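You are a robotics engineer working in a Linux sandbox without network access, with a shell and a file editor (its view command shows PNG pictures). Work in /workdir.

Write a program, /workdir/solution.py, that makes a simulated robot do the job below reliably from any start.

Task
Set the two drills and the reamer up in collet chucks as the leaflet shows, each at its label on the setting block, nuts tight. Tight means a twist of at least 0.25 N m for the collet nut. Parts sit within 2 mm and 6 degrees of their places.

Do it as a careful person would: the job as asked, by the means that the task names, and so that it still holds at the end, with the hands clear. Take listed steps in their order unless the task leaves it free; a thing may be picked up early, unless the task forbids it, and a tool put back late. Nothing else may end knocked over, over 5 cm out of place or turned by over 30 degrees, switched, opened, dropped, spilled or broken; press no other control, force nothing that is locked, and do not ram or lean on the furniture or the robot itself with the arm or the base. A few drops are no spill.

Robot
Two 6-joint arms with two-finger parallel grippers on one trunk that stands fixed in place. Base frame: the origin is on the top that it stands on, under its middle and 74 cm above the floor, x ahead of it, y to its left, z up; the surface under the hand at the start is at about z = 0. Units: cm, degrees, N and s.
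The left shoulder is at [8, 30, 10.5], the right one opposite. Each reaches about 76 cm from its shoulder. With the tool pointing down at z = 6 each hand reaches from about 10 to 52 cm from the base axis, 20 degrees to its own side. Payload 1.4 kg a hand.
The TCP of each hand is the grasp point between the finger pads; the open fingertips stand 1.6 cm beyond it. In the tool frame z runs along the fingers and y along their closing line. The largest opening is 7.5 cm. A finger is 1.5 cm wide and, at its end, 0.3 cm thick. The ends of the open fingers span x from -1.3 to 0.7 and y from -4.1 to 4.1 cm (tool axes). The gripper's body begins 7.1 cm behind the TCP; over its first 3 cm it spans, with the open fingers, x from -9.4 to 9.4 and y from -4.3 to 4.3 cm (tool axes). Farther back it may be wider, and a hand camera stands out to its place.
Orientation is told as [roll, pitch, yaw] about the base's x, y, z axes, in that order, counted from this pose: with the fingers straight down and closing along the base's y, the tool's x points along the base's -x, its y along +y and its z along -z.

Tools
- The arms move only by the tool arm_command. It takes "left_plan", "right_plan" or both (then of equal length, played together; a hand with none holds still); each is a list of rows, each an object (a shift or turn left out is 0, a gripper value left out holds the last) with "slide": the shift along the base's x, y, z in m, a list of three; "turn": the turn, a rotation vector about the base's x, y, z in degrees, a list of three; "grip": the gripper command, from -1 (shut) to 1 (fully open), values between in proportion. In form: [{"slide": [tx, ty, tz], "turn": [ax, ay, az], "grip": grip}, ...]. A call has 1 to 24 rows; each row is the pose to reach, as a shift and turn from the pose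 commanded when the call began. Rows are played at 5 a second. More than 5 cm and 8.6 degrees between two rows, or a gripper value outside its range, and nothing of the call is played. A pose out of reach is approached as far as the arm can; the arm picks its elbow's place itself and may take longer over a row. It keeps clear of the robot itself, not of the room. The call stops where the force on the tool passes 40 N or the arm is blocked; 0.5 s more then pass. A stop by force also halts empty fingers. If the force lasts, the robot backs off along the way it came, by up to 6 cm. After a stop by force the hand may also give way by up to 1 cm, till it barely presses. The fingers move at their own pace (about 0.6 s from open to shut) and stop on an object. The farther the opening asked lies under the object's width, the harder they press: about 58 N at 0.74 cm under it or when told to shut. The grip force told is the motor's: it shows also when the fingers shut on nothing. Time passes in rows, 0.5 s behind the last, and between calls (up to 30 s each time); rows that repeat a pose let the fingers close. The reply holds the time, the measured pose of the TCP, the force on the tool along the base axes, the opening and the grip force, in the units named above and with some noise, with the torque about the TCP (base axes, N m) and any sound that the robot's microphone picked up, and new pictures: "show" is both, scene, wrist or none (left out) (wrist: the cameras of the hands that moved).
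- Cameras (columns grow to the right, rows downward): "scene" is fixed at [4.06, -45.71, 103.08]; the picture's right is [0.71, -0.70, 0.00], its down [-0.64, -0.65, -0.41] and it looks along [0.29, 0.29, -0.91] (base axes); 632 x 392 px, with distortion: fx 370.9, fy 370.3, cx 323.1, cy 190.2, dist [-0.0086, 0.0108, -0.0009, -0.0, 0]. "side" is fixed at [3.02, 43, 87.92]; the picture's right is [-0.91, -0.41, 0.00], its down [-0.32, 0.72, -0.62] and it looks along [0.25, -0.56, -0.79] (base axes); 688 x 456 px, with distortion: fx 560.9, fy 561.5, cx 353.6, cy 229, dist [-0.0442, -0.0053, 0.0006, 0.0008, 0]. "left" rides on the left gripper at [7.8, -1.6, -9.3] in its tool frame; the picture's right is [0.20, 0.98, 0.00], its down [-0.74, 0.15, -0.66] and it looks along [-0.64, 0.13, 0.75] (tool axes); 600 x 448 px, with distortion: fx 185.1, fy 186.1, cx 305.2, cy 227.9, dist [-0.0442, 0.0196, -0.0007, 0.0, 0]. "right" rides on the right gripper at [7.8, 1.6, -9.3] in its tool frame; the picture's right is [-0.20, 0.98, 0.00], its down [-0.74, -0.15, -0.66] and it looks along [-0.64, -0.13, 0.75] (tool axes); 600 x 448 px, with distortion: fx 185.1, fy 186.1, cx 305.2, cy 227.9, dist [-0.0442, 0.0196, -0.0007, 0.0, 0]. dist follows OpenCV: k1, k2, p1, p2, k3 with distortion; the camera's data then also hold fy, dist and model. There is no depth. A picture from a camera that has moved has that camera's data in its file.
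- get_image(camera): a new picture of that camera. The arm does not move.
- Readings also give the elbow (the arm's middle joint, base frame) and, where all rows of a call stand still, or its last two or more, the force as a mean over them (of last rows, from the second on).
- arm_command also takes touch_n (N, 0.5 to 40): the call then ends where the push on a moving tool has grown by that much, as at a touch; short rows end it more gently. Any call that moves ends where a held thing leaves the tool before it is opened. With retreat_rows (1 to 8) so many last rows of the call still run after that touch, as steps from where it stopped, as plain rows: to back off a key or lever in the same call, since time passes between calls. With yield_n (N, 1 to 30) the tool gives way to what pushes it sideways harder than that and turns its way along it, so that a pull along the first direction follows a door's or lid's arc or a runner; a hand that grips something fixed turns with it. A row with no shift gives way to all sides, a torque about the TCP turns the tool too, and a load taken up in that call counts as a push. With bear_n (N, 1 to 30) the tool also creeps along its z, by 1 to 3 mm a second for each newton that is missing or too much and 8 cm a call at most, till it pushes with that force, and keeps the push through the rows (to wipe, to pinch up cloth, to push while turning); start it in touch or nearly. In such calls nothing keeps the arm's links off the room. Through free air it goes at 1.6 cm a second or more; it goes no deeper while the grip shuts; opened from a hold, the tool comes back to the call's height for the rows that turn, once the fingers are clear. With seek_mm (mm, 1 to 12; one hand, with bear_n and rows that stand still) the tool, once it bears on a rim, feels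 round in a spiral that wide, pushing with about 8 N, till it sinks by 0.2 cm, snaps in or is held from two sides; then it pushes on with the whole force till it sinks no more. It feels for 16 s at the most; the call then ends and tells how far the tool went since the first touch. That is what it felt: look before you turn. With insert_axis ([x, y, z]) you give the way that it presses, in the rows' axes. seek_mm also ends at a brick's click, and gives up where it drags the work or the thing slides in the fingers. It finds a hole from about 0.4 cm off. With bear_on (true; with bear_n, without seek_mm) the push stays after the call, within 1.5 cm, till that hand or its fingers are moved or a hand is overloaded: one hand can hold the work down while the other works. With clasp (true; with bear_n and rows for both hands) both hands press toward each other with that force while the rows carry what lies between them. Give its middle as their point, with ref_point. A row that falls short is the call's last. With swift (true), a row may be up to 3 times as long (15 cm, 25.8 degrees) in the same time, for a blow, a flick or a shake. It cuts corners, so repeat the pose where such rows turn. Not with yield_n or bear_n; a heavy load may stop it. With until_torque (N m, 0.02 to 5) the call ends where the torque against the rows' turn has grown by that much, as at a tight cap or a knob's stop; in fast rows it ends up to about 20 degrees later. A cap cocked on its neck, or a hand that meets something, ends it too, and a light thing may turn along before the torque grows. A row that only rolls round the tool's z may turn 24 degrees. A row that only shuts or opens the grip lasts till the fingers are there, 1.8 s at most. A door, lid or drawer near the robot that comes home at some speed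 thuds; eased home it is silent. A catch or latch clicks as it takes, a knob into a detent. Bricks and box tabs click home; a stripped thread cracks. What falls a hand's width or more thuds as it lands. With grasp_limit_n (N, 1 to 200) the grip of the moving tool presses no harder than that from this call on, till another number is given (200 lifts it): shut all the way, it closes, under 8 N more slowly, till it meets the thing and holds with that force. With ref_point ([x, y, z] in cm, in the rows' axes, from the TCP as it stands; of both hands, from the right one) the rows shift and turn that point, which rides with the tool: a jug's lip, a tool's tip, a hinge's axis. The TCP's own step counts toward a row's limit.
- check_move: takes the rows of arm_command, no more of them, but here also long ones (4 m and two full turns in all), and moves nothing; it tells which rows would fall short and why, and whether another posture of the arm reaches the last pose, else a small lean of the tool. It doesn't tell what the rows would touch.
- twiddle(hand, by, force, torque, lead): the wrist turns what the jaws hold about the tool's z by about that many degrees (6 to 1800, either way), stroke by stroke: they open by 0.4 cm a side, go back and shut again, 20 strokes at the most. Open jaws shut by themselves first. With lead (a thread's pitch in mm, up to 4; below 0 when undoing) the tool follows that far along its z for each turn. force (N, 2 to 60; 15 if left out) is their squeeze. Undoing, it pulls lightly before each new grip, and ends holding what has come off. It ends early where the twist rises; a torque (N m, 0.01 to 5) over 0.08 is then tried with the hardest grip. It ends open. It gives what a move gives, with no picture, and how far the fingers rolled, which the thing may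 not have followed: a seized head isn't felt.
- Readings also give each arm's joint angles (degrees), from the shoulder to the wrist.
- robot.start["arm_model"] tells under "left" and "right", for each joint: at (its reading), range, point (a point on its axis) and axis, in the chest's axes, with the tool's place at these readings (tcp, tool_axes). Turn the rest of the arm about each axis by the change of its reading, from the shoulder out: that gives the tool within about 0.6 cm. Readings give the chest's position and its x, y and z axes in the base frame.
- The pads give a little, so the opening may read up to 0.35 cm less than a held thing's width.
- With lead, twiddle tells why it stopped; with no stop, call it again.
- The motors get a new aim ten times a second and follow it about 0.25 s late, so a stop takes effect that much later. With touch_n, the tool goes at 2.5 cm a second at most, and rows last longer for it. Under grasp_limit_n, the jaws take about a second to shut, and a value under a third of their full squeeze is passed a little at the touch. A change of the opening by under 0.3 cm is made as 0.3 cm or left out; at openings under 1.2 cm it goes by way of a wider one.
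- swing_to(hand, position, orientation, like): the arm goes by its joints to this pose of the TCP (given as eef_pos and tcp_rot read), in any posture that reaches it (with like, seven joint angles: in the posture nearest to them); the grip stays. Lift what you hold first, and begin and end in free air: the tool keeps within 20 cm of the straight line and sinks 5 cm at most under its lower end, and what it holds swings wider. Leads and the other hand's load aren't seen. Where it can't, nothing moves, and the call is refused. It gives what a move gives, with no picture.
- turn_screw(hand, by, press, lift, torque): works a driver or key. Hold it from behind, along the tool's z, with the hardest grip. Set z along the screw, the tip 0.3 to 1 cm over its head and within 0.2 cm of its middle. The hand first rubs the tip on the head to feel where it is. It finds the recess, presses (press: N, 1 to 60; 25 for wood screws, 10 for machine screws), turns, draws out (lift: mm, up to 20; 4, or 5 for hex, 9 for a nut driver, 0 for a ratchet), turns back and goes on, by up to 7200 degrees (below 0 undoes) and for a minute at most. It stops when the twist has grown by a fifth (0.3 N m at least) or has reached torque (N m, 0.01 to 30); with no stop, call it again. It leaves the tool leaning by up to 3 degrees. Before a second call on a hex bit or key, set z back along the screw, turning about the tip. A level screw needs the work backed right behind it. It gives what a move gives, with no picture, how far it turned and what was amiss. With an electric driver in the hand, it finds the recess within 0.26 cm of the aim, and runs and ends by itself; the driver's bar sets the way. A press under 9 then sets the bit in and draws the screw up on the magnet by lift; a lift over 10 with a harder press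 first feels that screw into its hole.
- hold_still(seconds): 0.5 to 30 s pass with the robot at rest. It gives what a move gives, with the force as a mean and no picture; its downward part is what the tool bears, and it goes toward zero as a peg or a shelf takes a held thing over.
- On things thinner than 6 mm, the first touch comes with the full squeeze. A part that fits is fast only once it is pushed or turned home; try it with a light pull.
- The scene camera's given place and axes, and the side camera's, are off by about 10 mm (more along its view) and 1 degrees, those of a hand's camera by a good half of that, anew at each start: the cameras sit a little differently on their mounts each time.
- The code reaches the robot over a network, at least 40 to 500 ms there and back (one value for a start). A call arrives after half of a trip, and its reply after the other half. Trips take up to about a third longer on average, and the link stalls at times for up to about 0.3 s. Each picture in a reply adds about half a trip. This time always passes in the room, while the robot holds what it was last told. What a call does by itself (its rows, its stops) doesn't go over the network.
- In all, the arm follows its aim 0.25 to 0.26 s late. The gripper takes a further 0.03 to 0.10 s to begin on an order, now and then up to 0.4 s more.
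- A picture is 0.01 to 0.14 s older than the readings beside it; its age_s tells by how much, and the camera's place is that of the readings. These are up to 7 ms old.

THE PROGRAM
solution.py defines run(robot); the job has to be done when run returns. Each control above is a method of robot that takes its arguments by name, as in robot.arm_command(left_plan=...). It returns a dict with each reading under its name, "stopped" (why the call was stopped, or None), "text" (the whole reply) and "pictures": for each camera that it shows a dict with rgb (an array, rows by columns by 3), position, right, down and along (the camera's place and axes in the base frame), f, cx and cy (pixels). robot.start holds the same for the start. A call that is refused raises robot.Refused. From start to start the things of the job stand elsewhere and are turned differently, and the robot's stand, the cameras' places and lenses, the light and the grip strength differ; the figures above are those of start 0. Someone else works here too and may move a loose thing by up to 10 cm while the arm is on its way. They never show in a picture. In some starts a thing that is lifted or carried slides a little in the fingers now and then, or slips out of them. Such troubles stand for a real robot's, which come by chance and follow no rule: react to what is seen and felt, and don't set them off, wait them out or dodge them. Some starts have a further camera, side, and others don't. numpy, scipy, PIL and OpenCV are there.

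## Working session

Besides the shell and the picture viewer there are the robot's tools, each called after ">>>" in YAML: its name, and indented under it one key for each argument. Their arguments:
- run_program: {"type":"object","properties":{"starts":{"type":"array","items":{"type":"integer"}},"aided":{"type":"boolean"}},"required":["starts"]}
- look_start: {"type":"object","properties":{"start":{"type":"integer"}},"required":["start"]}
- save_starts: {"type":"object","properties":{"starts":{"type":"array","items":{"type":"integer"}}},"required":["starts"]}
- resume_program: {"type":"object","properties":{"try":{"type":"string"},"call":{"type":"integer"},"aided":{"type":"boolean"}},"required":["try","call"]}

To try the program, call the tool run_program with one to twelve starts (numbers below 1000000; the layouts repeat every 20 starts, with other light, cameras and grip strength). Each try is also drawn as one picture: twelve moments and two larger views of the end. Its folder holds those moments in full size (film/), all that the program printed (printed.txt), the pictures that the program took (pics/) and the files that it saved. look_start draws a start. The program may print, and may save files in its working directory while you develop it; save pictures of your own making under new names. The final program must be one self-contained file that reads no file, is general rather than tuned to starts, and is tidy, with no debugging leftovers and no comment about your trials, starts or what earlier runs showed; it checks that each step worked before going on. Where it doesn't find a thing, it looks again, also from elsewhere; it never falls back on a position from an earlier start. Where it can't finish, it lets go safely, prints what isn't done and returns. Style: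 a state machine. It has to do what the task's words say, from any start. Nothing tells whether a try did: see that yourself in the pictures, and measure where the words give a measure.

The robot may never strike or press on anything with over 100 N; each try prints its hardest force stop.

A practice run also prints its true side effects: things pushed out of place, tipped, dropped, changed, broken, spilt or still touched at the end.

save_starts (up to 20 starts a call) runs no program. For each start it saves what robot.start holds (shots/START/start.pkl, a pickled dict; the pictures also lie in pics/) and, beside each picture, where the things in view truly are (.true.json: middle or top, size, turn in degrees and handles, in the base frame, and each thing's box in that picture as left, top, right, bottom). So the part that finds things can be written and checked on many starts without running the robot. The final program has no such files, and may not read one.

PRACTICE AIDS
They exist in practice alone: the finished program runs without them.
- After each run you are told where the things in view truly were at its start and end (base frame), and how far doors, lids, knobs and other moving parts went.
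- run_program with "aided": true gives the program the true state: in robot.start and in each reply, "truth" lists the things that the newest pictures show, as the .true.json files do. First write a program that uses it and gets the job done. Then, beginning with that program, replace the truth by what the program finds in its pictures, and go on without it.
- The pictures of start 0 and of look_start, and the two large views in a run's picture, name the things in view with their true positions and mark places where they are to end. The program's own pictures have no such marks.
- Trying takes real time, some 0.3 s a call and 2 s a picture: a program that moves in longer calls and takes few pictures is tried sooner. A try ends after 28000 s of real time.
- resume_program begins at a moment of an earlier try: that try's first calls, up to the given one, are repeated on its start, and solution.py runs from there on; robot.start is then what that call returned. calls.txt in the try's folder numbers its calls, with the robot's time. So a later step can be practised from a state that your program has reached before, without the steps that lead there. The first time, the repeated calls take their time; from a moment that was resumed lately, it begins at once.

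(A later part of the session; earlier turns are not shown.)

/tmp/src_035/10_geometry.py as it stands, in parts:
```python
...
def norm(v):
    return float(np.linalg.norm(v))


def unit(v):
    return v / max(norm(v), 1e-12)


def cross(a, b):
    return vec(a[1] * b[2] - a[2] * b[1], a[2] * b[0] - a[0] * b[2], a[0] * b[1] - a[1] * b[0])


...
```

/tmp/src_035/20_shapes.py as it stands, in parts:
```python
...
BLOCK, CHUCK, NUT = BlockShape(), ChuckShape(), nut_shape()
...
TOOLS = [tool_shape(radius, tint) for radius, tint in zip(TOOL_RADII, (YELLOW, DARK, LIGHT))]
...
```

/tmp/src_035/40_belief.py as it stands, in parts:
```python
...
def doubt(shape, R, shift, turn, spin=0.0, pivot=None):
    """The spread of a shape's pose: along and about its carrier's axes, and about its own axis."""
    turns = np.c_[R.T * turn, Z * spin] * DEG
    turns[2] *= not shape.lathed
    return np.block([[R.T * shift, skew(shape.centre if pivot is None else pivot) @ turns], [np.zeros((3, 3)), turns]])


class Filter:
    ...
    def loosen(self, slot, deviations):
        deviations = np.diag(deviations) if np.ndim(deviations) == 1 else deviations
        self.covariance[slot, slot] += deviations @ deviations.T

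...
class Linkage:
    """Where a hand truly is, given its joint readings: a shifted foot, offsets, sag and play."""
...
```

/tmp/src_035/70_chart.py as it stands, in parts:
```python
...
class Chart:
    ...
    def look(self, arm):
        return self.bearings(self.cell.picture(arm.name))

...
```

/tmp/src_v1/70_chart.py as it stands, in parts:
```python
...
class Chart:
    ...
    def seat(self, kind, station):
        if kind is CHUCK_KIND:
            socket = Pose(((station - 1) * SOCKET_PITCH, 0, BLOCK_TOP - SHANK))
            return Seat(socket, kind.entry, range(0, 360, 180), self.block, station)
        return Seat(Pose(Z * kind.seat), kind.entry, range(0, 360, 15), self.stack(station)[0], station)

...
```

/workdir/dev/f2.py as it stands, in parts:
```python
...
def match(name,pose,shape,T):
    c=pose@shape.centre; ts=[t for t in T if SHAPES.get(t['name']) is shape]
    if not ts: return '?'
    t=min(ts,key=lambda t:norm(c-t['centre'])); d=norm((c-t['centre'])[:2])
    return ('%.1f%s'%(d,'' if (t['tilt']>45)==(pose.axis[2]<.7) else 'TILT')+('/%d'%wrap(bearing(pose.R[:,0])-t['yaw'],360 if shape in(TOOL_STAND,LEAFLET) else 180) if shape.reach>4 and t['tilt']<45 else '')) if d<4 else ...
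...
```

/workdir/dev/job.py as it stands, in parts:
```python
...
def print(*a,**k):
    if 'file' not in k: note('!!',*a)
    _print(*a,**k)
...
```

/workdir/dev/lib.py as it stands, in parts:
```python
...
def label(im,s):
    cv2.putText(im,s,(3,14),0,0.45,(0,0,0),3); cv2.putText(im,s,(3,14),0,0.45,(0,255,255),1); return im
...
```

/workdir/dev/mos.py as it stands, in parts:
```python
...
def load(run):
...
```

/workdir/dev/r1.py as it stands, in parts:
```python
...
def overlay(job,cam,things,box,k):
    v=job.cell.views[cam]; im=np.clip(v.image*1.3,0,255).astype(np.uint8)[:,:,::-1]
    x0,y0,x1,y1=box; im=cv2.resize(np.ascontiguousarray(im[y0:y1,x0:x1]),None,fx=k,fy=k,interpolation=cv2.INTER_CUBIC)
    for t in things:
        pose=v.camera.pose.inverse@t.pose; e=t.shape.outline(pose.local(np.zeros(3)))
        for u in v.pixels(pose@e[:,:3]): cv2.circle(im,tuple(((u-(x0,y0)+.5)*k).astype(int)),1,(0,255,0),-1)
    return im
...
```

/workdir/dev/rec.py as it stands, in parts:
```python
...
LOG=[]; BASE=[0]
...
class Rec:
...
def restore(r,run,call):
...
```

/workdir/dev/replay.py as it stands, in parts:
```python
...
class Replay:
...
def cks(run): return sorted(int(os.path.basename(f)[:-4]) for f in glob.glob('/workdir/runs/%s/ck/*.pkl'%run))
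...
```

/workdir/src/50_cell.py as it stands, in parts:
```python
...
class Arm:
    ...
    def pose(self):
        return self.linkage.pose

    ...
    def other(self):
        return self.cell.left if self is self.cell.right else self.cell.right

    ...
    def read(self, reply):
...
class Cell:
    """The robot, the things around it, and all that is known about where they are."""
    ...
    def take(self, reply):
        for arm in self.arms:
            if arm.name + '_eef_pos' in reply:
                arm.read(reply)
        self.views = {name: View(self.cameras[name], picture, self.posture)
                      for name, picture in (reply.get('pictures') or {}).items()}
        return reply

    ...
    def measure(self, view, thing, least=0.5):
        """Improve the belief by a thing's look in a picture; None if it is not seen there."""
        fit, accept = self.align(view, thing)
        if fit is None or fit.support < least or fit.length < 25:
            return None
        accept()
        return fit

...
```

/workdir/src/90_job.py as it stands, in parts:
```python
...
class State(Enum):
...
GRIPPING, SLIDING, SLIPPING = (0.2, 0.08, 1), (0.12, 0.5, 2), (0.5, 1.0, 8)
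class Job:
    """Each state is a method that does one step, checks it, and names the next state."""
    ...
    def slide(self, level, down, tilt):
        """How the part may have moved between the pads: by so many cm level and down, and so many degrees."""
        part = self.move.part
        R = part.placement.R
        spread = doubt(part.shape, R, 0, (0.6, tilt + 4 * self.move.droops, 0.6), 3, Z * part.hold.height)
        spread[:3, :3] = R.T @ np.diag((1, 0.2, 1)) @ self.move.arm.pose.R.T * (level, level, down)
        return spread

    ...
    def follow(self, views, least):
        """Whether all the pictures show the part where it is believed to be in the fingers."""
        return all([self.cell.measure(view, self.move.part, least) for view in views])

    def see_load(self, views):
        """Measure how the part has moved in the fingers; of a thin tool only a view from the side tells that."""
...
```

View /workdir/v/o.png

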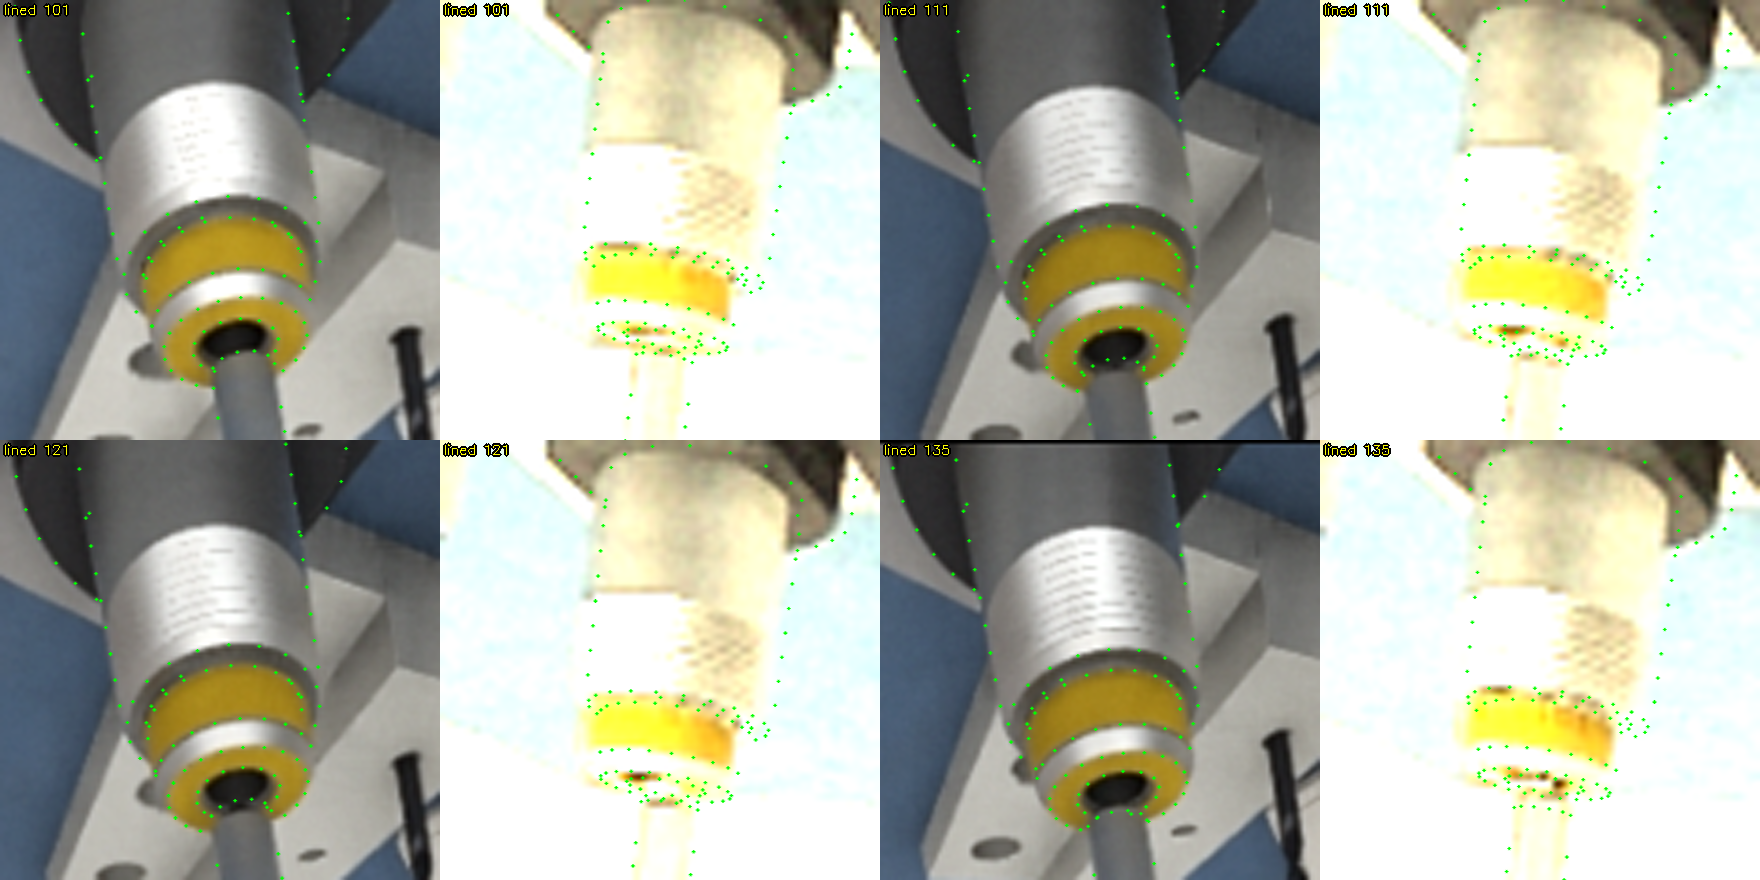

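```bash
cd /workdir && cat dev/rec.py | sed -n 1,80p | grep -n "def checkpoint" -A22; cat > dev/rel.py <<'E'
# rel.py variants RUN... : relative error tool-seat at the end of the first line-up, per variant
exec(open('/workdir/dev/replay.py').read())
import re
Cell.ghosts=[]
def note(*a): pass
def variant(name):
    def see_seat(self):
        views = [self.chart.look(arm) for arm in (self.move.arm, self.watcher) if arm]
        stack=self.chart.stack(self.move.seat.station)
        for view in views:
            w=view is not views[0]
            if w and name[0]=='B':
                self.cell.kalman.loosen(slice(self.watcher.linkage.slot.stop-6,self.watcher.linkage.slot.stop),Linkage.PLAY*float(name[1:]))
            if w and name[0]=='C':
                self.cell.kalman.loosen(stack[0].slot,doubt(CHUCK,stack[0].placement.R,np.array((1,1,0))*float(name[1:]),0))
            for below in (stack[::-1] if w and name!='A' else stack):
                if norm(below.centre - view.eye) < 32:
                    f=self.cell.measure(view, below, 0.45)
                    if w: SUP[below.shape is CHUCK]=f.support if f else 0
        return views
    return see_seat
SUP={}
for run in sys.argv[2:]:
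    notes=open('/workdir/runs/%s/notes.txt'%run).read().split('\n')
    st=[(int(m[1]),m[2]) for l in notes if (m:=re.match(r'\[(\d+)\] == (\w+)',l))]
    L=load(run)
    for (c,a),(c2,b) in zip(st,st[1:]):
        if (a,b)!=('CARRY','INSERT') or c not in cks(run): continue
        if not any(L[i][0]=='get_image' for i in range(c+1,c2+1)): continue
        row=[]
        for name in sys.argv[1].split(','):
            Job.see_seat=variant(name)
            LOG.clear(); rp=Replay.__new__(Replay); rp.L=L; rp.i=c; rp.start=L[c][2]; rp.until=10**9; r=Rec(rp)
            job=restore(r,run,c); job.robot=job.cell.robot=r; job.cell.take(r.start); mv=job.move
            if not mv or mv.part.shape not in TOOLS or not mv.seat.carrier: break
            arm=mv.arm; i=c; first=True; res=None; SUP.clear()
            try:
                while True:
                    i+=1; n,k,o=L[i]
                    if k.get('touch_n') or abs(o.get(arm.name+'_width',arm.width)-arm.width)>0.3: break
                    job.cell.take(o)
                    if arm.name in (o.get('pictures') or {}) and L[i+1][0]=='get_image' and L[i+1][1]['camera']==arm.other.name:
                        rp.i=i; job.watcher=arm.other
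                        if first: job.cell.kalman.loosen(mv.part.slot, job.slide(*SLIDING)); job.see_load(job.see_seat()); job.state=State.INSERT
                        else:
                            views=job.see_seat()
                            if not job.follow(views,0.5): job.see_load(views)
                        first=False; i+=1
                        tr=[t for t in (o.get('truth') or [])+(L[i][2].get('truth') or [])]
                        col=job.chart.stack(mv.seat.station)[1]
                        def T(p):
                            c_=[np.array(t['centre']) for t in tr if t['name']==p.name]; return c_[-1]-p.centre
                        res=T(mv.part)-T(col); way=unit((col.centre-job.watcher.camera.pose.p)*(1,1,0))
            except (Setback,IndexError) as e: res=None
            row.append('%s %5.2f %5.2f %5.2f s%.2f/%.2f'%(name,res@cross(way,Z),res@way,res[2],SUP.get(False,0),SUP.get(True,0)) if res is not None else name+' nan nan nan -')
        if row: print(run,c,mv.part.name[:5],' | '.join(row),flush=True)
E
time python3 dev/rel.py A,B3,C0.15 035_start402 2>&1 | tail -20
```

```text
36:def checkpoint(obj):
37-    ids={id(v):n for n,v in _consts().items()}
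38-    class P(pickle.Pickler):
39-        def persistent_id(s,o):
40-            if isinstance(o,Rec): return 'robot'
41-            return ids.get(id(o))
42-    os.makedirs('ck',exist_ok=True)
43-    with open('ck/%d.pkl'%callno(),'wb') as f: P(f).dump(obj)
44-_vinit=View.__init__; _LOGS={}; _SRC=[None]
45-def _vnew(s,camera,picture,posture):
46-    _vinit(s,camera,picture,posture); s._at=(None,callno(),camera.name,View.BENCH/(View.BENCH if camera.bench is None else camera.bench))
47-def _vload(s,name):
48-    if name not in('image','blurs') or '_at' not in vars(s): raise AttributeError(name)
49-    run,call,cam,scale=s._at
50-    if run not in _LOGS:
51-        import sys; sys.path.insert(0,'/workdir/dev'); import mos; _LOGS[run]=mos.load(run)
52-    s.image=(_LOGS[run][call][2]['pictures'][cam]['rgb']*scale).astype(np.float32); s.blurs={0:s.image}
53-    return vars(s)[name]
54-def _vset(s,state):
55-    vars(s).update(state); s._at=(s._at[0] or _SRC[0],*s._at[1:])
56-View.__init__=_vnew; View.__getattr__=_vload; View.__setstate__=_vset
57-View.__getstate__=lambda s:{k:v for k,v in vars(s).items() if k not in('image','blurs')}
58-def restore(r,run,call):
035_start402 88 reame A -0.11  0.06 -0.04 s0.52/0.00 | B3 -0.06  0.05  0.15 s0.64/0.66 | C0.15 -0.11  0.11  0.00 s0.60/0.67
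035_start402 140 reame A -0.26 -0.16  0.07 s0.49/0.00 | B3 -0.05 -0.08 -0.03 s0.58/0.65 | C0.15 -0.09 -0.04  0.11 s0.56/0.66
035_start402 181 reame A -0.29 -0.11 -0.06 s0.54/0.00 | B3 -0.12 -0.05 -0.09 s0.62/0.66 | C0.15 -0.13 -0.06 -0.07 s0.62/0.67
035_start402 218 twist A -0.16  0.01  0.15 s0.59/0.00 | B3  0.05 -0.02  0.14 s0.64/0.68 | C0.15  0.02  0.24  0.09 s0.64/0.65
035_start402 264 twist A -0.14 -0.03  0.08 s0.55/0.00 | B3  0.01 -0.05  0.07 s0.61/0.66 | C0.15  0.02 -0.00  0.10 s0.60/0.65
035_start402 311 twist A  0.04 -0.15  0.10 s0.62/0.68 | B3  0.06 -0.15  0.10 s0.70/0.71 | C0.15  0.03 -0.08  0.10 s0.69/0.71
035_start402 338 spot  A -0.22 -0.02  0.17 s0.58/0.00 | B3 -0.10 -0.00  0.10 s0.64/0.66 | C0.15 -0.06  0.24  0.11 s0.65/0.68
real	0m16.509s
user	0m16.259s
sys	0m0.187s
```

```bash
cd /workdir && time (ls -d runs/032* runs/033* runs/035* | xargs -n1 basename | xargs -P2 -n3 python3 dev/rel.py A,B2,B4 > /tmp/rel.txt 2>&1); python3 - <<'E'
import numpy as np
R=[]
for l in open('/tmp/rel.txt'):
    p=l.split('|')
    if len(p)<3: print('??',l[:150].strip()); continue
    v=[[float(x) for x in q.split()[-4:-1]] for q in p]; R.append(v)
    if np.nanmax(np.abs(np.array(v)[:,:2]))>0.17 or np.isnan(v).any() or np.abs(np.array(v)[:,2]).max()>0.4: print(l.strip())
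R=np.array(R); print(len(R)); print('rms',np.sqrt(np.nanmean(R**2,0)).round(3)); print('mean',np.nanmean(R,0).round(3)); print('>0.17',(np.hypot(R[...,0],R[...,1])>0.17).sum(0))
E
```

```text
032_start310 92 reame A  0.05  0.01  0.19 s0.48/0.66 | B2  0.05  0.01  0.17 s0.52/0.68 | B4  0.06 -0.01  1.10 s0.56/0.67
032_start314 93 reame A  0.18  0.04 -0.66 s0.00/0.71 | B2  0.20  0.04 -0.66 s0.00/0.70 | B4  0.17  0.04  0.05 s0.48/0.70
032_start314 117 twist A  0.19  0.02  0.08 s0.00/0.63 | B2  0.17  0.02  0.09 s0.48/0.64 | B4  0.17  0.02  0.10 s0.48/0.65
032_start315 176 spot  A  0.08 -0.02  0.76 s0.46/0.52 | B2  0.07 -0.01  0.08 s0.47/0.55 | B4  0.04 -0.01  0.74 s0.47/0.56
032_start319 129 reame A  0.18 -0.01 -0.06 s0.00/0.68 | B2  0.16  0.00 -0.05 s0.00/0.71 | B4  0.16  0.00 -0.05 s0.00/0.74
032_start317 115 reame A  0.17 -0.00 -0.05 s0.00/0.61 | B2  0.15  0.00 -0.07 s0.00/0.62 | B4  0.18 -0.01 -0.06 s0.00/0.66
033_start311 320 reame A  0.18 -0.04 -0.03 s0.00/0.73 | B2  0.19 -0.04 -0.03 s0.00/0.74 | B4  0.19 -0.05 -0.02 s0.00/0.77
033_start322 297 spot  A -0.38 -0.27  0.15 s0.00/0.00 | B2 -0.18 -0.16  0.14 s0.46/0.50 | B4 -0.13 -0.19  0.14 s0.46/0.51
033_start322 332 spot  A -0.36 -0.06  0.52 s0.00/0.00 | B2 -0.23 -0.12  0.49 s0.00/0.54 | B4 -0.22 -0.12  0.50 s0.00/0.55
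033_start324 89 reame A  0.12 -0.06  0.12 s0.00/0.68 | B2  0.09 -0.05  0.75 s0.54/0.69 | B4  0.07 -0.05  0.08 s0.49/0.66
033_start336 143 reame A  0.10 -0.02 -0.02 s0.00/0.52 | B2  0.16 -0.01  0.01 s0.00/0.59 | B4  0.18 -0.01  0.01 s0.00/0.62
033_start326 131 reame A -0.01 -0.07  0.07 s0.00/0.00 | B2  0.00 -0.07 -0.79 s0.00/0.00 | B4 -0.00 -0.07  0.12 s0.49/0.00
033_start336 167 twist A  0.09 -0.07  0.60 s0.00/0.54 | B2  0.07 -0.06  0.65 s0.00/0.60 | B4  0.06 -0.06  0.65 s0.00/0.62
035_start402 140 reame A -0.26 -0.16  0.07 s0.49/0.00 | B2 -0.04 -0.07 -0.05 s0.58/0.65 | B4 -0.04 -0.07 -0.05 s0.59/0.66
035_start402 181 reame A -0.29 -0.11 -0.06 s0.54/0.00 | B2 -0.12 -0.06 -0.09 s0.62/0.66 | B4 -0.12 -0.05 -0.09 s0.63/0.66
035_start405 254 spot  A  0.10  0.00 -2.61 s0.00/0.60 | B2  0.10 -0.00 -2.63 s0.47/0.61 | B4  0.10 -0.00 -2.71 s0.48/0.61
035_start402 338 spot  A -0.22 -0.02  0.17 s0.58/0.00 | B2 -0.10 -0.01  0.10 s0.64/0.66 | B4 -0.10 -0.00  0.09 s0.66/0.67
035_start408 280 spot  A -0.02 -0.04  0.45 s0.47/0.51 | B2 -0.01 -0.04  0.46 s0.48/0.52 | B4 -0.01 -0.05  0.47 s0.48/0.53
035_start412 170 spot  A  0.18 -0.01  0.15 s0.00/0.55 | B2  0.11  0.00  0.10 s0.46/0.57 | B4  0.09  0.00  0.10 s0.46/0.56
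035_start417 227 spot  A  0.03  0.10  0.49 s0.00/0.00 | B2 -0.01  0.10  0.49 s0.47/0.55 | B4 -0.01  0.10  0.50 s0.00/0.57
035_start419 413 reame A  0.02 -0.10 -1.05 s0.00/0.63 | B2  0.01 -0.09 -1.31 s0.00/0.65 | B4  0.02 -0.09 -1.01 s0.00/0.69
035_start419 472 spot  A -0.09  0.02  0.38 s0.53/0.60 | B2 -0.09  0.02  0.38 s0.54/0.63 | B4 -0.14  0.02  0.50 s0.54/0.64
79
rms [[0.127 0.062 0.376]
 [0.093 0.055 0.397]
 [0.094 0.056 0.395]]
mean [[ 0.05  -0.003  0.063]
 [ 0.055 -0.     0.042]
 [ 0.054 -0.     0.076]]
>0.17 [12  5  8]
real	1m42.793s
user	3m5.731s
sys	0m1.502s
```

```bash
cd /workdir && python3 - <<'E'
s=open('dev/rel.py').read()
s=s.replace("""        if row: print(""","""            if SHOW and res is not None:
                v=job.cell.views[arm.other.name]; v.image=v.image*(150/np.percentile(v.image,90)); stk=job.chart.stack(mv.seat.station)
                IMS.append(label(overlay(job.cell,v,[mv.part,*stk],k=440,crop=stk[-1],pad=16),'%s %d %s'%(run[-3:],c,row[-1])))
                print('   ',[np.round(T(p),2) for p in (mv.part,stk[1])],np.round(stk[1].placement.p,2),np.round(job.watcher.camera.pose.p-stk[1].centre,1))
        if row: print(""")
s=s.replace("for run in sys.argv[2:]:","SHOW=':' in sys.argv[2]; IMS=[]\nfor run in sys.argv[2:]:\n    run,*only=run.split(':')")
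s=s.replace("or c not in cks(run): continue","or c not in cks(run) or only and str(c) not in only: continue")
s+="if SHOW: out(IMS,4)\n"
open('dev/rel.py','w').write(s)
E
python3 dev/rel.py B3 032_start314:93:117 032_start319:129 032_start317:115 033_start311:320 033_start336:143 033_start322:332 035_start419:413
```

```text
    [array([0.15, 0.58, 0.06]), array([0.3 , 0.67, 0.02])] [ 0.03 -0.08  6.63] [-7.9 23.4  6.7]
032_start314 93 reame B3  0.17  0.04  0.04 s0.47/0.69
    [array([0.14, 0.55, 0.07]), array([ 0.26,  0.67, -0.02])] [ 0.03 -0.1   6.64] [-13.9  20.2   6.7]
032_start314 117 twist B3  0.17  0.02  0.09 s0.48/0.64
    [array([-0.59,  0.12, -0.1 ]), array([-0.44,  0.17, -0.05])] [-0.02 -0.12  6.66] [-7.2 23.4  7.1]
032_start319 129 reame B3  0.16 -0.00 -0.05 s0.00/0.71
    [array([ 0.18,  0.14, -0.07]), array([ 0.32,  0.18, -0.01])] [ 0.02 -0.15  6.63] [-7.2 24.1  6.8]
032_start317 115 reame B3  0.15  0.00 -0.06 s0.00/0.65
    [array([ 0.27, -0.03, -0.03]), array([ 0.47, -0.01, -0.01])] [ 0.02 -0.11  6.64] [-7.2 23.6  6.3]
033_start311 320 reame B3  0.19 -0.05 -0.02 s0.00/0.75
    [array([ 0.13,  0.18, -0.03]), array([ 0.29,  0.22, -0.04])] [ 0.05 -0.14  6.64] [-6.8 22.9  6.9]
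033_start336 143 reame B3  0.17 -0.01  0.01 s0.00/0.61
    [array([ 0.77, -0.32,  0.14]), array([ 0.6 , -0.52, -0.01])] [0.01 0.12 6.65] [-7.3 20.5  5.5]
033_start322 332 spot  B3 -0.23 -0.13  0.15 s0.00/0.55
    [array([-0.32,  0.51, -1.  ]), array([-0.27,  0.43, -0.  ])] [-0.02 -0.02  6.61] [-9.1 26.7  9.3]
035_start419 413 reame B3  0.02 -0.09 -1.00 s0.00/0.69
```

View /workdir/v/o.png

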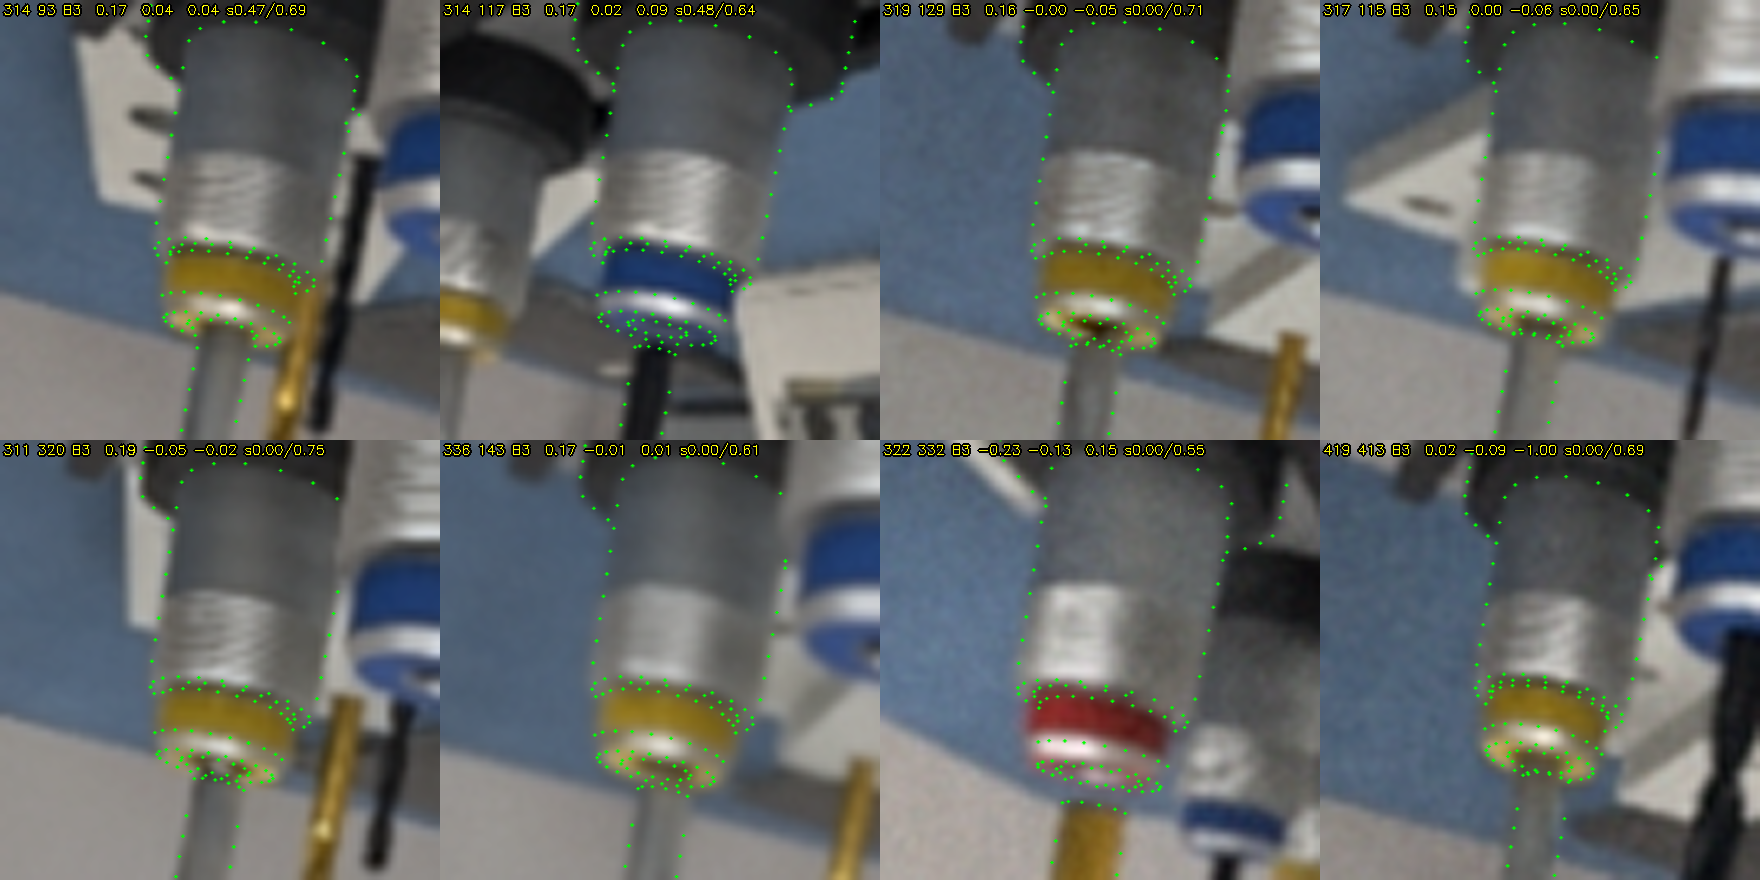

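```bash
cd /workdir && ls src dev && cat src/40_belief.py | head -220
```

```text
dev:
__pycache__
a1.py
a2.py
a3.py
a4.py
b1.py
ba.py
bf.py
brief.sh
build.sh
c1.py
c2.py
d1.py
d2.py
d3.py
d4.py
d5.py
d6.py
drops.py
e1.py
e10.py
e11.py
e12.py
e2.py
e3.py
e4.py
e5.py
e6.py
e7.py
e8.py
e9.py
f1.py
f2.py
f3.py
f4.py
fin.py
g1.pkl
g1.py
harness.py
held.py
job.py
kin.py
lean.py
lean2.py
li.py
lib.py
loads.py
m1.py
mos.py
mv.py
nf.py
nv.py
own.py
p0.py
p1.py
p2.py
p3.py
p4.py
p5.py
p5.sh
p6.py
pp.py
q1.py
q2.py
q3.py
q4.py
q5.py
q6.py
q7.py
q8.py
q9.py
r1.py
r2.py
r3.py
r4.py
rec.py
rel.py
replay.py
rp.py
s1.py
s10.py
s11.py
s12.py
s2.py
s3.py
s4.py
s5.py
s6.py
s7.py
s8.py
s9.py
slides.py
solution_031.txt
solution_034.txt
sp.py
strip.py
strips.pkl
sub.py
sum.sh
t1.py
t2.pkl
t2.py
t3.pkl
t3.py
t4.py
t5.py
t6.pkl
t6.py
t7.py
tr.py
v1.py
v2.py
v3.py
v4.py
v5.py
v6.py
vis0.py
w1.py
worlds.pkl
x.py

src:
10_geometry.py
20_shapes.py
30_vision.py
40_belief.py
45_search.py
50_cell.py
60_paths.py
70_chart.py
75_scout.py
80_plans.py
90_job.py
# ---------------------------------------------------------------- what is believed about the cell

def spread_of(shift, turn):
    """Standard deviations of a pose: cm and degrees, one number or three each."""
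    return np.r_[np.broadcast_to(shift, 3), np.broadcast_to(turn, 3) * DEG]


def doubt(shape, R, shift, turn, spin=0.0, pivot=None):
    """The spread of a shape's pose: along and about its carrier's axes, and about its own axis."""
    turns = np.c_[R.T * turn, Z * spin] * DEG
    turns[2] *= not shape.lathed
    return np.block([[R.T * shift, skew(shape.centre if pivot is None else pivot) @ turns], [np.zeros((3, 3)), turns]])


class Filter:
    """One Kalman filter over the errors of the arms, the cameras and every thing's pose."""

    def __init__(self):
        self.covariance = np.zeros((0, 0))
        self.members = []

    def enrol(self, member, deviations):
        start = len(self.covariance)
        member.slot = slice(start, start + len(deviations))
        self.covariance = np.pad(self.covariance, (0, len(deviations)))
        self.members.append(member)
        self.reset(member.slot, deviations)

    def reset(self, slot, deviations, kept=0.0):
        self.covariance[slot] *= kept
        self.covariance[:, slot] *= kept
        self.loosen(slot, np.asarray(deviations) * np.sqrt(1 - kept * kept))

    def loosen(self, slot, deviations):
        deviations = np.diag(deviations) if np.ndim(deviations) == 1 else deviations
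        self.covariance[slot, slot] += deviations @ deviations.T

    @contextmanager
    def supposing(self):
        """Whatever is taken in meanwhile is forgotten afterwards."""
        covariance, states = self.covariance.copy(), [dict(vars(member)) for member in self.members]
        yield
        self.covariance = covariance
        for member, state in zip(self.members, states):
            vars(member).update(state)

    def blank(self):
        return np.zeros((6, len(self.covariance)))

    def spread(self, jacobian):
        return np.linalg.cholesky(jacobian @ self.covariance @ jacobian.T + np.diag([1e-6] * 3 + [1e-8] * 3))

    def absorb(self, jacobian, spread, fit):
        gain = np.linalg.solve(spread, jacobian @ self.covariance).T
        self.covariance -= gain @ (np.eye(6) - np.linalg.inv(np.eye(6) + fit.information)) @ gain.T
        self.correct(gain @ fit.offset)

    def correct(self, correction):
        for member in self.members:
            member.correct(correction[member.slot])


class Thing:
    """A rigid thing, placed in the base frame or carried by an arm."""

    def __init__(self, kalman, name, shape, placement, deviations, carrier=None):
        self.kalman, self.name, self.shape = kalman, name, shape
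        self.placement, self.carrier = placement, carrier
        kalman.enrol(self, deviations)

    @property
    def pose(self):
        return self.carrier.pose @ self.placement if self.carrier else self.placement

    @property
    def centre(self):
        return self.pose @ self.shape.centre

    def put(self, placement, deviations, carrier=None):
        self.placement, self.carrier = placement, carrier
        self.kalman.reset(self.slot, deviations)

    def change(self, step):
        """Move the belief by a pose given in its own axes; the doubt keeps its directions."""
        matrix, covariance = step.inverse.twists(), self.kalman.covariance
        covariance[self.slot] = matrix @ covariance[self.slot]
        covariance[:, self.slot] = covariance[:, self.slot] @ matrix.T
        self.placement = self.placement @ step

    def correct(self, twist):
        self.placement = self.placement.nudged(twist)

    def jacobian(self):
        matrix = self.carrier.jacobian() if self.carrier else self.kalman.blank()
        matrix[:, self.slot] = self.pose.twists()
        return matrix


class Camera(Thing):
    def __init__(self, kalman, name, placement, deviations, carrier=None):
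        super().__init__(kalman, name, None, placement, deviations, carrier)
        self.bench = None


class Linkage:
    """Where a hand truly is, given its joint readings: a shifted foot, offsets, sag and play."""
    SAG = vec(0, 0.3, 0, -0.35, -0.3, -0.08)
    SAG_FREE = vec(0, 0, 100, 70, 90, 0)
    PLAY = vec(0.13, 0.1, 0.1, 0.14, 0.14, 0.16)

    def __init__(self, kalman, side):
        self.kalman, self.side = kalman, side
        self.errors = np.r_[np.zeros(12), self.SAG, np.zeros(6)]
        self.q = self.pose = None
        kalman.enrol(self, np.r_[spread_of((0.7, 0.5, 0.25), (0.4, 0.7, 0.3)),
                                 0.7, 0.7, 0.7, 1.6, 1.6, 1.6, np.full(6, 0.15), self.PLAY])

    def solve(self, q):
        e = self.errors
        tool, places, axes = chain(self.side, q + e[6:12] + e[12:18] * (q - self.SAG_FREE) * DEG + e[18:])
        base = Pose(foot(self.side) + e[:3], rotation(e[3:6])) @ Pose(-foot(self.side))
        return base @ tool, base @ places, axes @ base.R.T

    def move_to(self, q, play=None):
        if self.q is not None and np.abs(q - self.q).max() > 0.05:
            kept = 0.8 * np.exp(-np.abs(q - self.q).max() / 20)
            self.kalman.reset(slice(self.slot.stop - 6, self.slot.stop), self.PLAY, kept)
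            play = self.errors[18:] * kept if play is None else play
        if play is not None:
            self.errors = np.r_[self.errors[:18], play]
        self.q = q
        self.correct(0)

    def correct(self, step):
        self.errors = self.errors + step
        self.pose, self.places, self.axes = self.solve(self.q)

    def jacobian(self):
        joints = np.vstack([np.cross(self.places, self.axes).T, self.axes.T]) * DEG
        matrix = self.kalman.blank()
        matrix[:, self.slot] = np.hstack([Pose(foot(self.side)).twists(), joints,
                                          joints * (self.q - self.SAG_FREE) * DEG, joints])
        return matrix

    def joints_for(self, tool):
        """The joint readings at which the hand truly has this pose, or None."""
        e = self.errors
        base = Pose(foot(self.side) + e[:3], rotation(e[3:6])) @ Pose(-foot(self.side))
        q = joints_for(self.side, base.inverse @ tool)
        if q is None:
            return None
        return q - e[6:12] - e[12:18] * (q - e[6:12] - self.SAG_FREE) * DEG - e[18:]
```

```bash
cd /workdir && grep -n "def see_seat" -A70 src/90_job.py; cat dev/rel.py
```

```text
217:    def see_seat(self):
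218-        """Pictures from the hand at work and from the one that looks on."""
219-        views = [self.chart.look(arm) for arm in (self.move.arm, self.watcher) if arm]
220-        for view, below in itertools.product(views, self.chart.stack(self.move.seat.station)):
221-            if norm(below.centre - view.eye) < 32:
222-                self.cell.measure(view, below, 0.45)
223-        return views
224-
225-    def follow(self, views, least):
226-        """Whether all the pictures show the part where it is believed to be in the fingers."""
227-        return all([self.cell.measure(view, self.move.part, least) for view in views])
228-
229-    def see_load(self, views):
230-        """Measure how the part has moved in the fingers; of a thin tool only a view from the side tells that."""
231-        part, droops = self.move.part, self.move.droops
232-        thin = part.shape in TOOLS
233-        pivots = [Pose().turned(about(part.placement.R[1], degrees), Z * part.hold.height)
234-                  for degrees in (range(-30, 31, 10) if droops else (0,))]
235-        trials = ((SLIDING, 0.5), (SLIPPING, 0.45), (SLIDING, 0.3))[self.setbacks_in_hand > 0:]
236-
237-        def seen(view):
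238-            spins = part.spins if view is views[0] and self.state is not State.INSERT else [Pose()]
239-            steps = [pivot @ spin for pivot in pivots for spin in spins]
240-            return any(self.cell.track(view, part, self.slide(*way), least, steps) for way, least in trials)
241-
242-        self.follow(views[:thin], 0.4)
243-        found = not views[thin:]
244-        for view in views[thin:]:
245-            found = (self.follow([view], 0.5) if found and part.shape in COLLETS else seen(view)) or found
246-        if not found:
247-            raise Setback(f'the {part.name} cannot be made out between the fingers')
248-
249-    def watch(self):
250-        """Have the idle hand look on from the side."""
251-        move = self.move
252-        tool = move.seat.carrier and not self.watcher and self.planner.outpost(move)
253-        if tool:
254-            with suppress(Setback):
255-                travel(move.arm.other, tool, 7.5)
256-                self.watcher = move.arm.other
257-                self.cell.kalman.loosen(move.part.slot, self.slide(*SLIDING))
258-
259-    def carry(self):
260-        giving_up = self.setbacks_in_hand > 1 + (self.move.seat.carrier is not None)
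261-        move = self.planner.destination(self.move, giving_up)
262-        if not move:
263-            raise Setback(f'the {self.move.part.name} cannot be set down as it is held')
264-        self.move = move
265-        self.make_way(move.arm)
266-        travel(move.arm, move.placing(move.seat.entry + 1.5), show='wrist')
267-        if move.part.shape in TOOLS or move.planned.axis[2] < 0.9:
268-            self.watch()
269-        self.see_load(self.see_seat())
270-        shifted = move.arm.pose.gap(move.placing(move.seat.entry + 1.5))[1] > 10
271-        self.setbacks_in_hand += 0.5 * shifted
272-        return State.CARRY if shifted and not giving_up else State.INSERT
273-
274-    def lowest(self):
275-        """How far above its seat the part has to be let go, for the fingers to stay clear."""
276-        move = self.move
277-        room = Room(move.arm, alone=True)
278-        return next((lift for lift in np.arange(0, move.seat.entry, 0.1)
279-                     if room.hand_gap(move.placing(lift), move.arm.width + 0.2) > 0.25), move.seat.entry - 1)
280-
281-    def line_up(self):
282-        """Hover just above the seat until the pictures show the part in line with it."""
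283-        move = self.move
284-        for lift in (0.8, 0.4, 0.3, 0.3, 0.3):
285-            if move.arm.pose.gap(move.placing(0))[1] > 20:
286-                raise Setback(f'the {move.part.name} has turned in the fingers')
287-            move.arm.glide(move.placing(move.seat.entry + lift), 0.6, show='wrist')
--
352:    def see_seated(self):
353-        """Whether the hand that has let the part go sees it near its seat, and then the one that looks on."""
354-        arm, part = self.move.arm, self.move.part
355-        leeway = doubt(part.shape, part.placement.R, (0.15, 0.15, 0.5), 3)
356-        spins = part.spins[:None if self.move.seat.station is None else 1]
357-        fits = [self.cell.track(self.chart.look(arm), part, leeway, 0.35, spins)]
358-        if self.watcher:
359-            with suppress(Setback):
360-                park(arm)
361-            fits.append(self.cell.track(self.chart.look(self.watcher), part, leeway, 0.35, spins))
362-        return all(fits) and (part.shape not in TOOLS or np.mean([fit.support for fit in fits]) > STANDING_TOOL)
363-
364-    def release(self):
365-        move, chart = self.move, self.chart
366-        arm, part, seat = move.arm, move.part, move.seat
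367-        arm.held = None
368-        if seat.carrier:
369-            chart.settle(part, seat)
370-            part.station = None
371-        else:
372-            chart.admit(part, seat.settled @ Pose(R=about(Z, move.spin)))
373-        arm.grip(move.hold.opening)
374-        withdraw(arm, 3.5, show='wrist')
375-        if not seat.carrier:
376-            self.see_part()
377-        elif not (self.see_seated() and chart.seated(part)):
378-            self.lose(part, 'does not sit in its place')
379-        if part.station is None:
380-            self.setbacks += 1
381-            self.planner.shunned.append(arm.pose)
382-        else:
383-            self.setbacks, self.planner.shunned, chart.overviews = 0, [], chart.overviews[-1:]
384-        return State.CHOOSE if self.setbacks <= MOST_SETBACKS else State.FINISH
385-
386-    # ------------------------------------------------------------ tightening
387-
388-    def tighten(self):
389-        nut = self.chart.slack_nuts[0]
390-        stroke = self.planner.stroke(nut)
391-        if not stroke:
392-            raise Setback('neither arm can turn the nut')
393-        arm, ready = stroke.arm, backed(stroke.tool(stroke.middle), STROKE_STAND_OFF)
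394-        self.make_way(arm)
395-        self.planner.shunned.append(ready)
396-        travel(arm, ready, STROKE_OPENING + 0.6, show='wrist')
397-        self.cell.measure(self.chart.look(arm), nut.carrier, 0.4)
398-        arm.glide(stroke.tool(stroke.middle), 1.0, opening=STROKE_OPENING)
399-        stroke.screw_on()
400-        if nut.turned < FULL_TURN / 2:
401-            stroke.screw_off()
402-            stroke.screw_on()
403-        arm.grip(STROKE_OPENING + 0.6)
404-        withdraw(arm, 3.5, show='wrist')
405-        if not nut.tight:
406-            nut.station, nut.turned = None, 0.0
407-            raise Setback('the nut does not take the thread')
408-        return State.CHOOSE
409-
410-    # ------------------------------------------------------------ when something goes wrong
411-
412-    def recover(self):
413-        move, cell = self.move, self.cell
414-        if self.setbacks > MOST_SETBACKS + 4:
415-            return State.FINISH
416-        if move and move.arm.held and move.hold.fits(move.arm.width):
417-            return self.recover_in_hand()
418-        self.move = None
419-        if move and move.arm.held:
420-            self.miss(move.part)
421-            move.arm.held = None
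422-        elif move:
# rel.py variants RUN... : relative error tool-seat at the end of the first line-up, per variant
exec(open('/workdir/dev/replay.py').read())
import re
Cell.ghosts=[]
def note(*a): pass
def variant(name):
    def see_seat(self):
        views = [self.chart.look(arm) for arm in (self.move.arm, self.watcher) if arm]
        stack=self.chart.stack(self.move.seat.station)
        for view in views:
            w=view is not views[0]
            if w and name[0]=='B':
                self.cell.kalman.loosen(slice(self.watcher.linkage.slot.stop-6,self.watcher.linkage.slot.stop),Linkage.PLAY*float(name[1:]))
            if w and name[0]=='C':
                self.cell.kalman.loosen(stack[0].slot,doubt(CHUCK,stack[0].placement.R,np.array((1,1,0))*float(name[1:]),0))
            for below in (stack[::-1] if w and name!='A' else stack):
                if norm(below.centre - view.eye) < 32:
                    f=self.cell.measure(view, below, 0.45)
                    if w: SUP[below.shape is CHUCK]=f.support if f else 0
        return views
    return see_seat
SUP={}
SHOW=':' in sys.argv[2]; IMS=[]
for run in sys.argv[2:]:
    run,*only=run.split(':')
    notes=open('/workdir/runs/%s/notes.txt'%run).read().split('\n')
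    st=[(int(m[1]),m[2]) for l in notes if (m:=re.match(r'\[(\d+)\] == (\w+)',l))]
    L=load(run)
    for (c,a),(c2,b) in zip(st,st[1:]):
        if (a,b)!=('CARRY','INSERT') or c not in cks(run) or only and str(c) not in only: continue
        if not any(L[i][0]=='get_image' for i in range(c+1,c2+1)): continue
        row=[]
        for name in sys.argv[1].split(','):
            Job.see_seat=variant(name)
            LOG.clear(); rp=Replay.__new__(Replay); rp.L=L; rp.i=c; rp.start=L[c][2]; rp.until=10**9; r=Rec(rp)
            job=restore(r,run,c); job.robot=job.cell.robot=r; job.cell.take(r.start); mv=job.move
            if not mv or mv.part.shape not in TOOLS or not mv.seat.carrier: break
            arm=mv.arm; i=c; first=True; res=None; SUP.clear()
            try:
                while True:
                    i+=1; n,k,o=L[i]
                    if k.get('touch_n') or abs(o.get(arm.name+'_width',arm.width)-arm.width)>0.3: break
                    job.cell.take(o)
                    if arm.name in (o.get('pictures') or {}) and L[i+1][0]=='get_image' and L[i+1][1]['camera']==arm.other.name:
                        rp.i=i; job.watcher=arm.other
                        if first: job.cell.kalman.loosen(mv.part.slot, job.slide(*SLIDING)); job.see_load(job.see_seat()); job.state=State.INSERT
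                        else:
                            views=job.see_seat()
                            if not job.follow(views,0.5): job.see_load(views)
                        first=False; i+=1
                        tr=[t for t in (o.get('truth') or [])+(L[i][2].get('truth') or [])]
                        col=job.chart.stack(mv.seat.station)[1]
                        def T(p):
                            c_=[np.array(t['centre']) for t in tr if t['name']==p.name]; return c_[-1]-p.centre
                        res=T(mv.part)-T(col); way=unit((col.centre-job.watcher.camera.pose.p)*(1,1,0))
            except (Setback,IndexError) as e: res=None
            row.append('%s %5.2f %5.2f %5.2f s%.2f/%.2f'%(name,res@cross(way,Z),res@way,res[2],SUP.get(False,0),SUP.get(True,0)) if res is not None else name+' nan nan nan -')
            if SHOW and res is not None:
                v=job.cell.views[arm.other.name]; v.image=v.image*(150/np.percentile(v.image,90)); stk=job.chart.stack(mv.seat.station)
                IMS.append(label(overlay(job.cell,v,[mv.part,*stk],k=440,crop=stk[-1],pad=16),'%s %d %s'%(run[-3:],c,row[-1])))
                print('   ',[np.round(T(p),2) for p in (mv.part,stk[1])],np.round(stk[1].placement.p,2),np.round(job.watcher.camera.pose.p-stk[1].centre,1))
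        if row: print(run,c,mv.part.name[:5],' | '.join(row),flush=True)
if SHOW: out(IMS,4)
```

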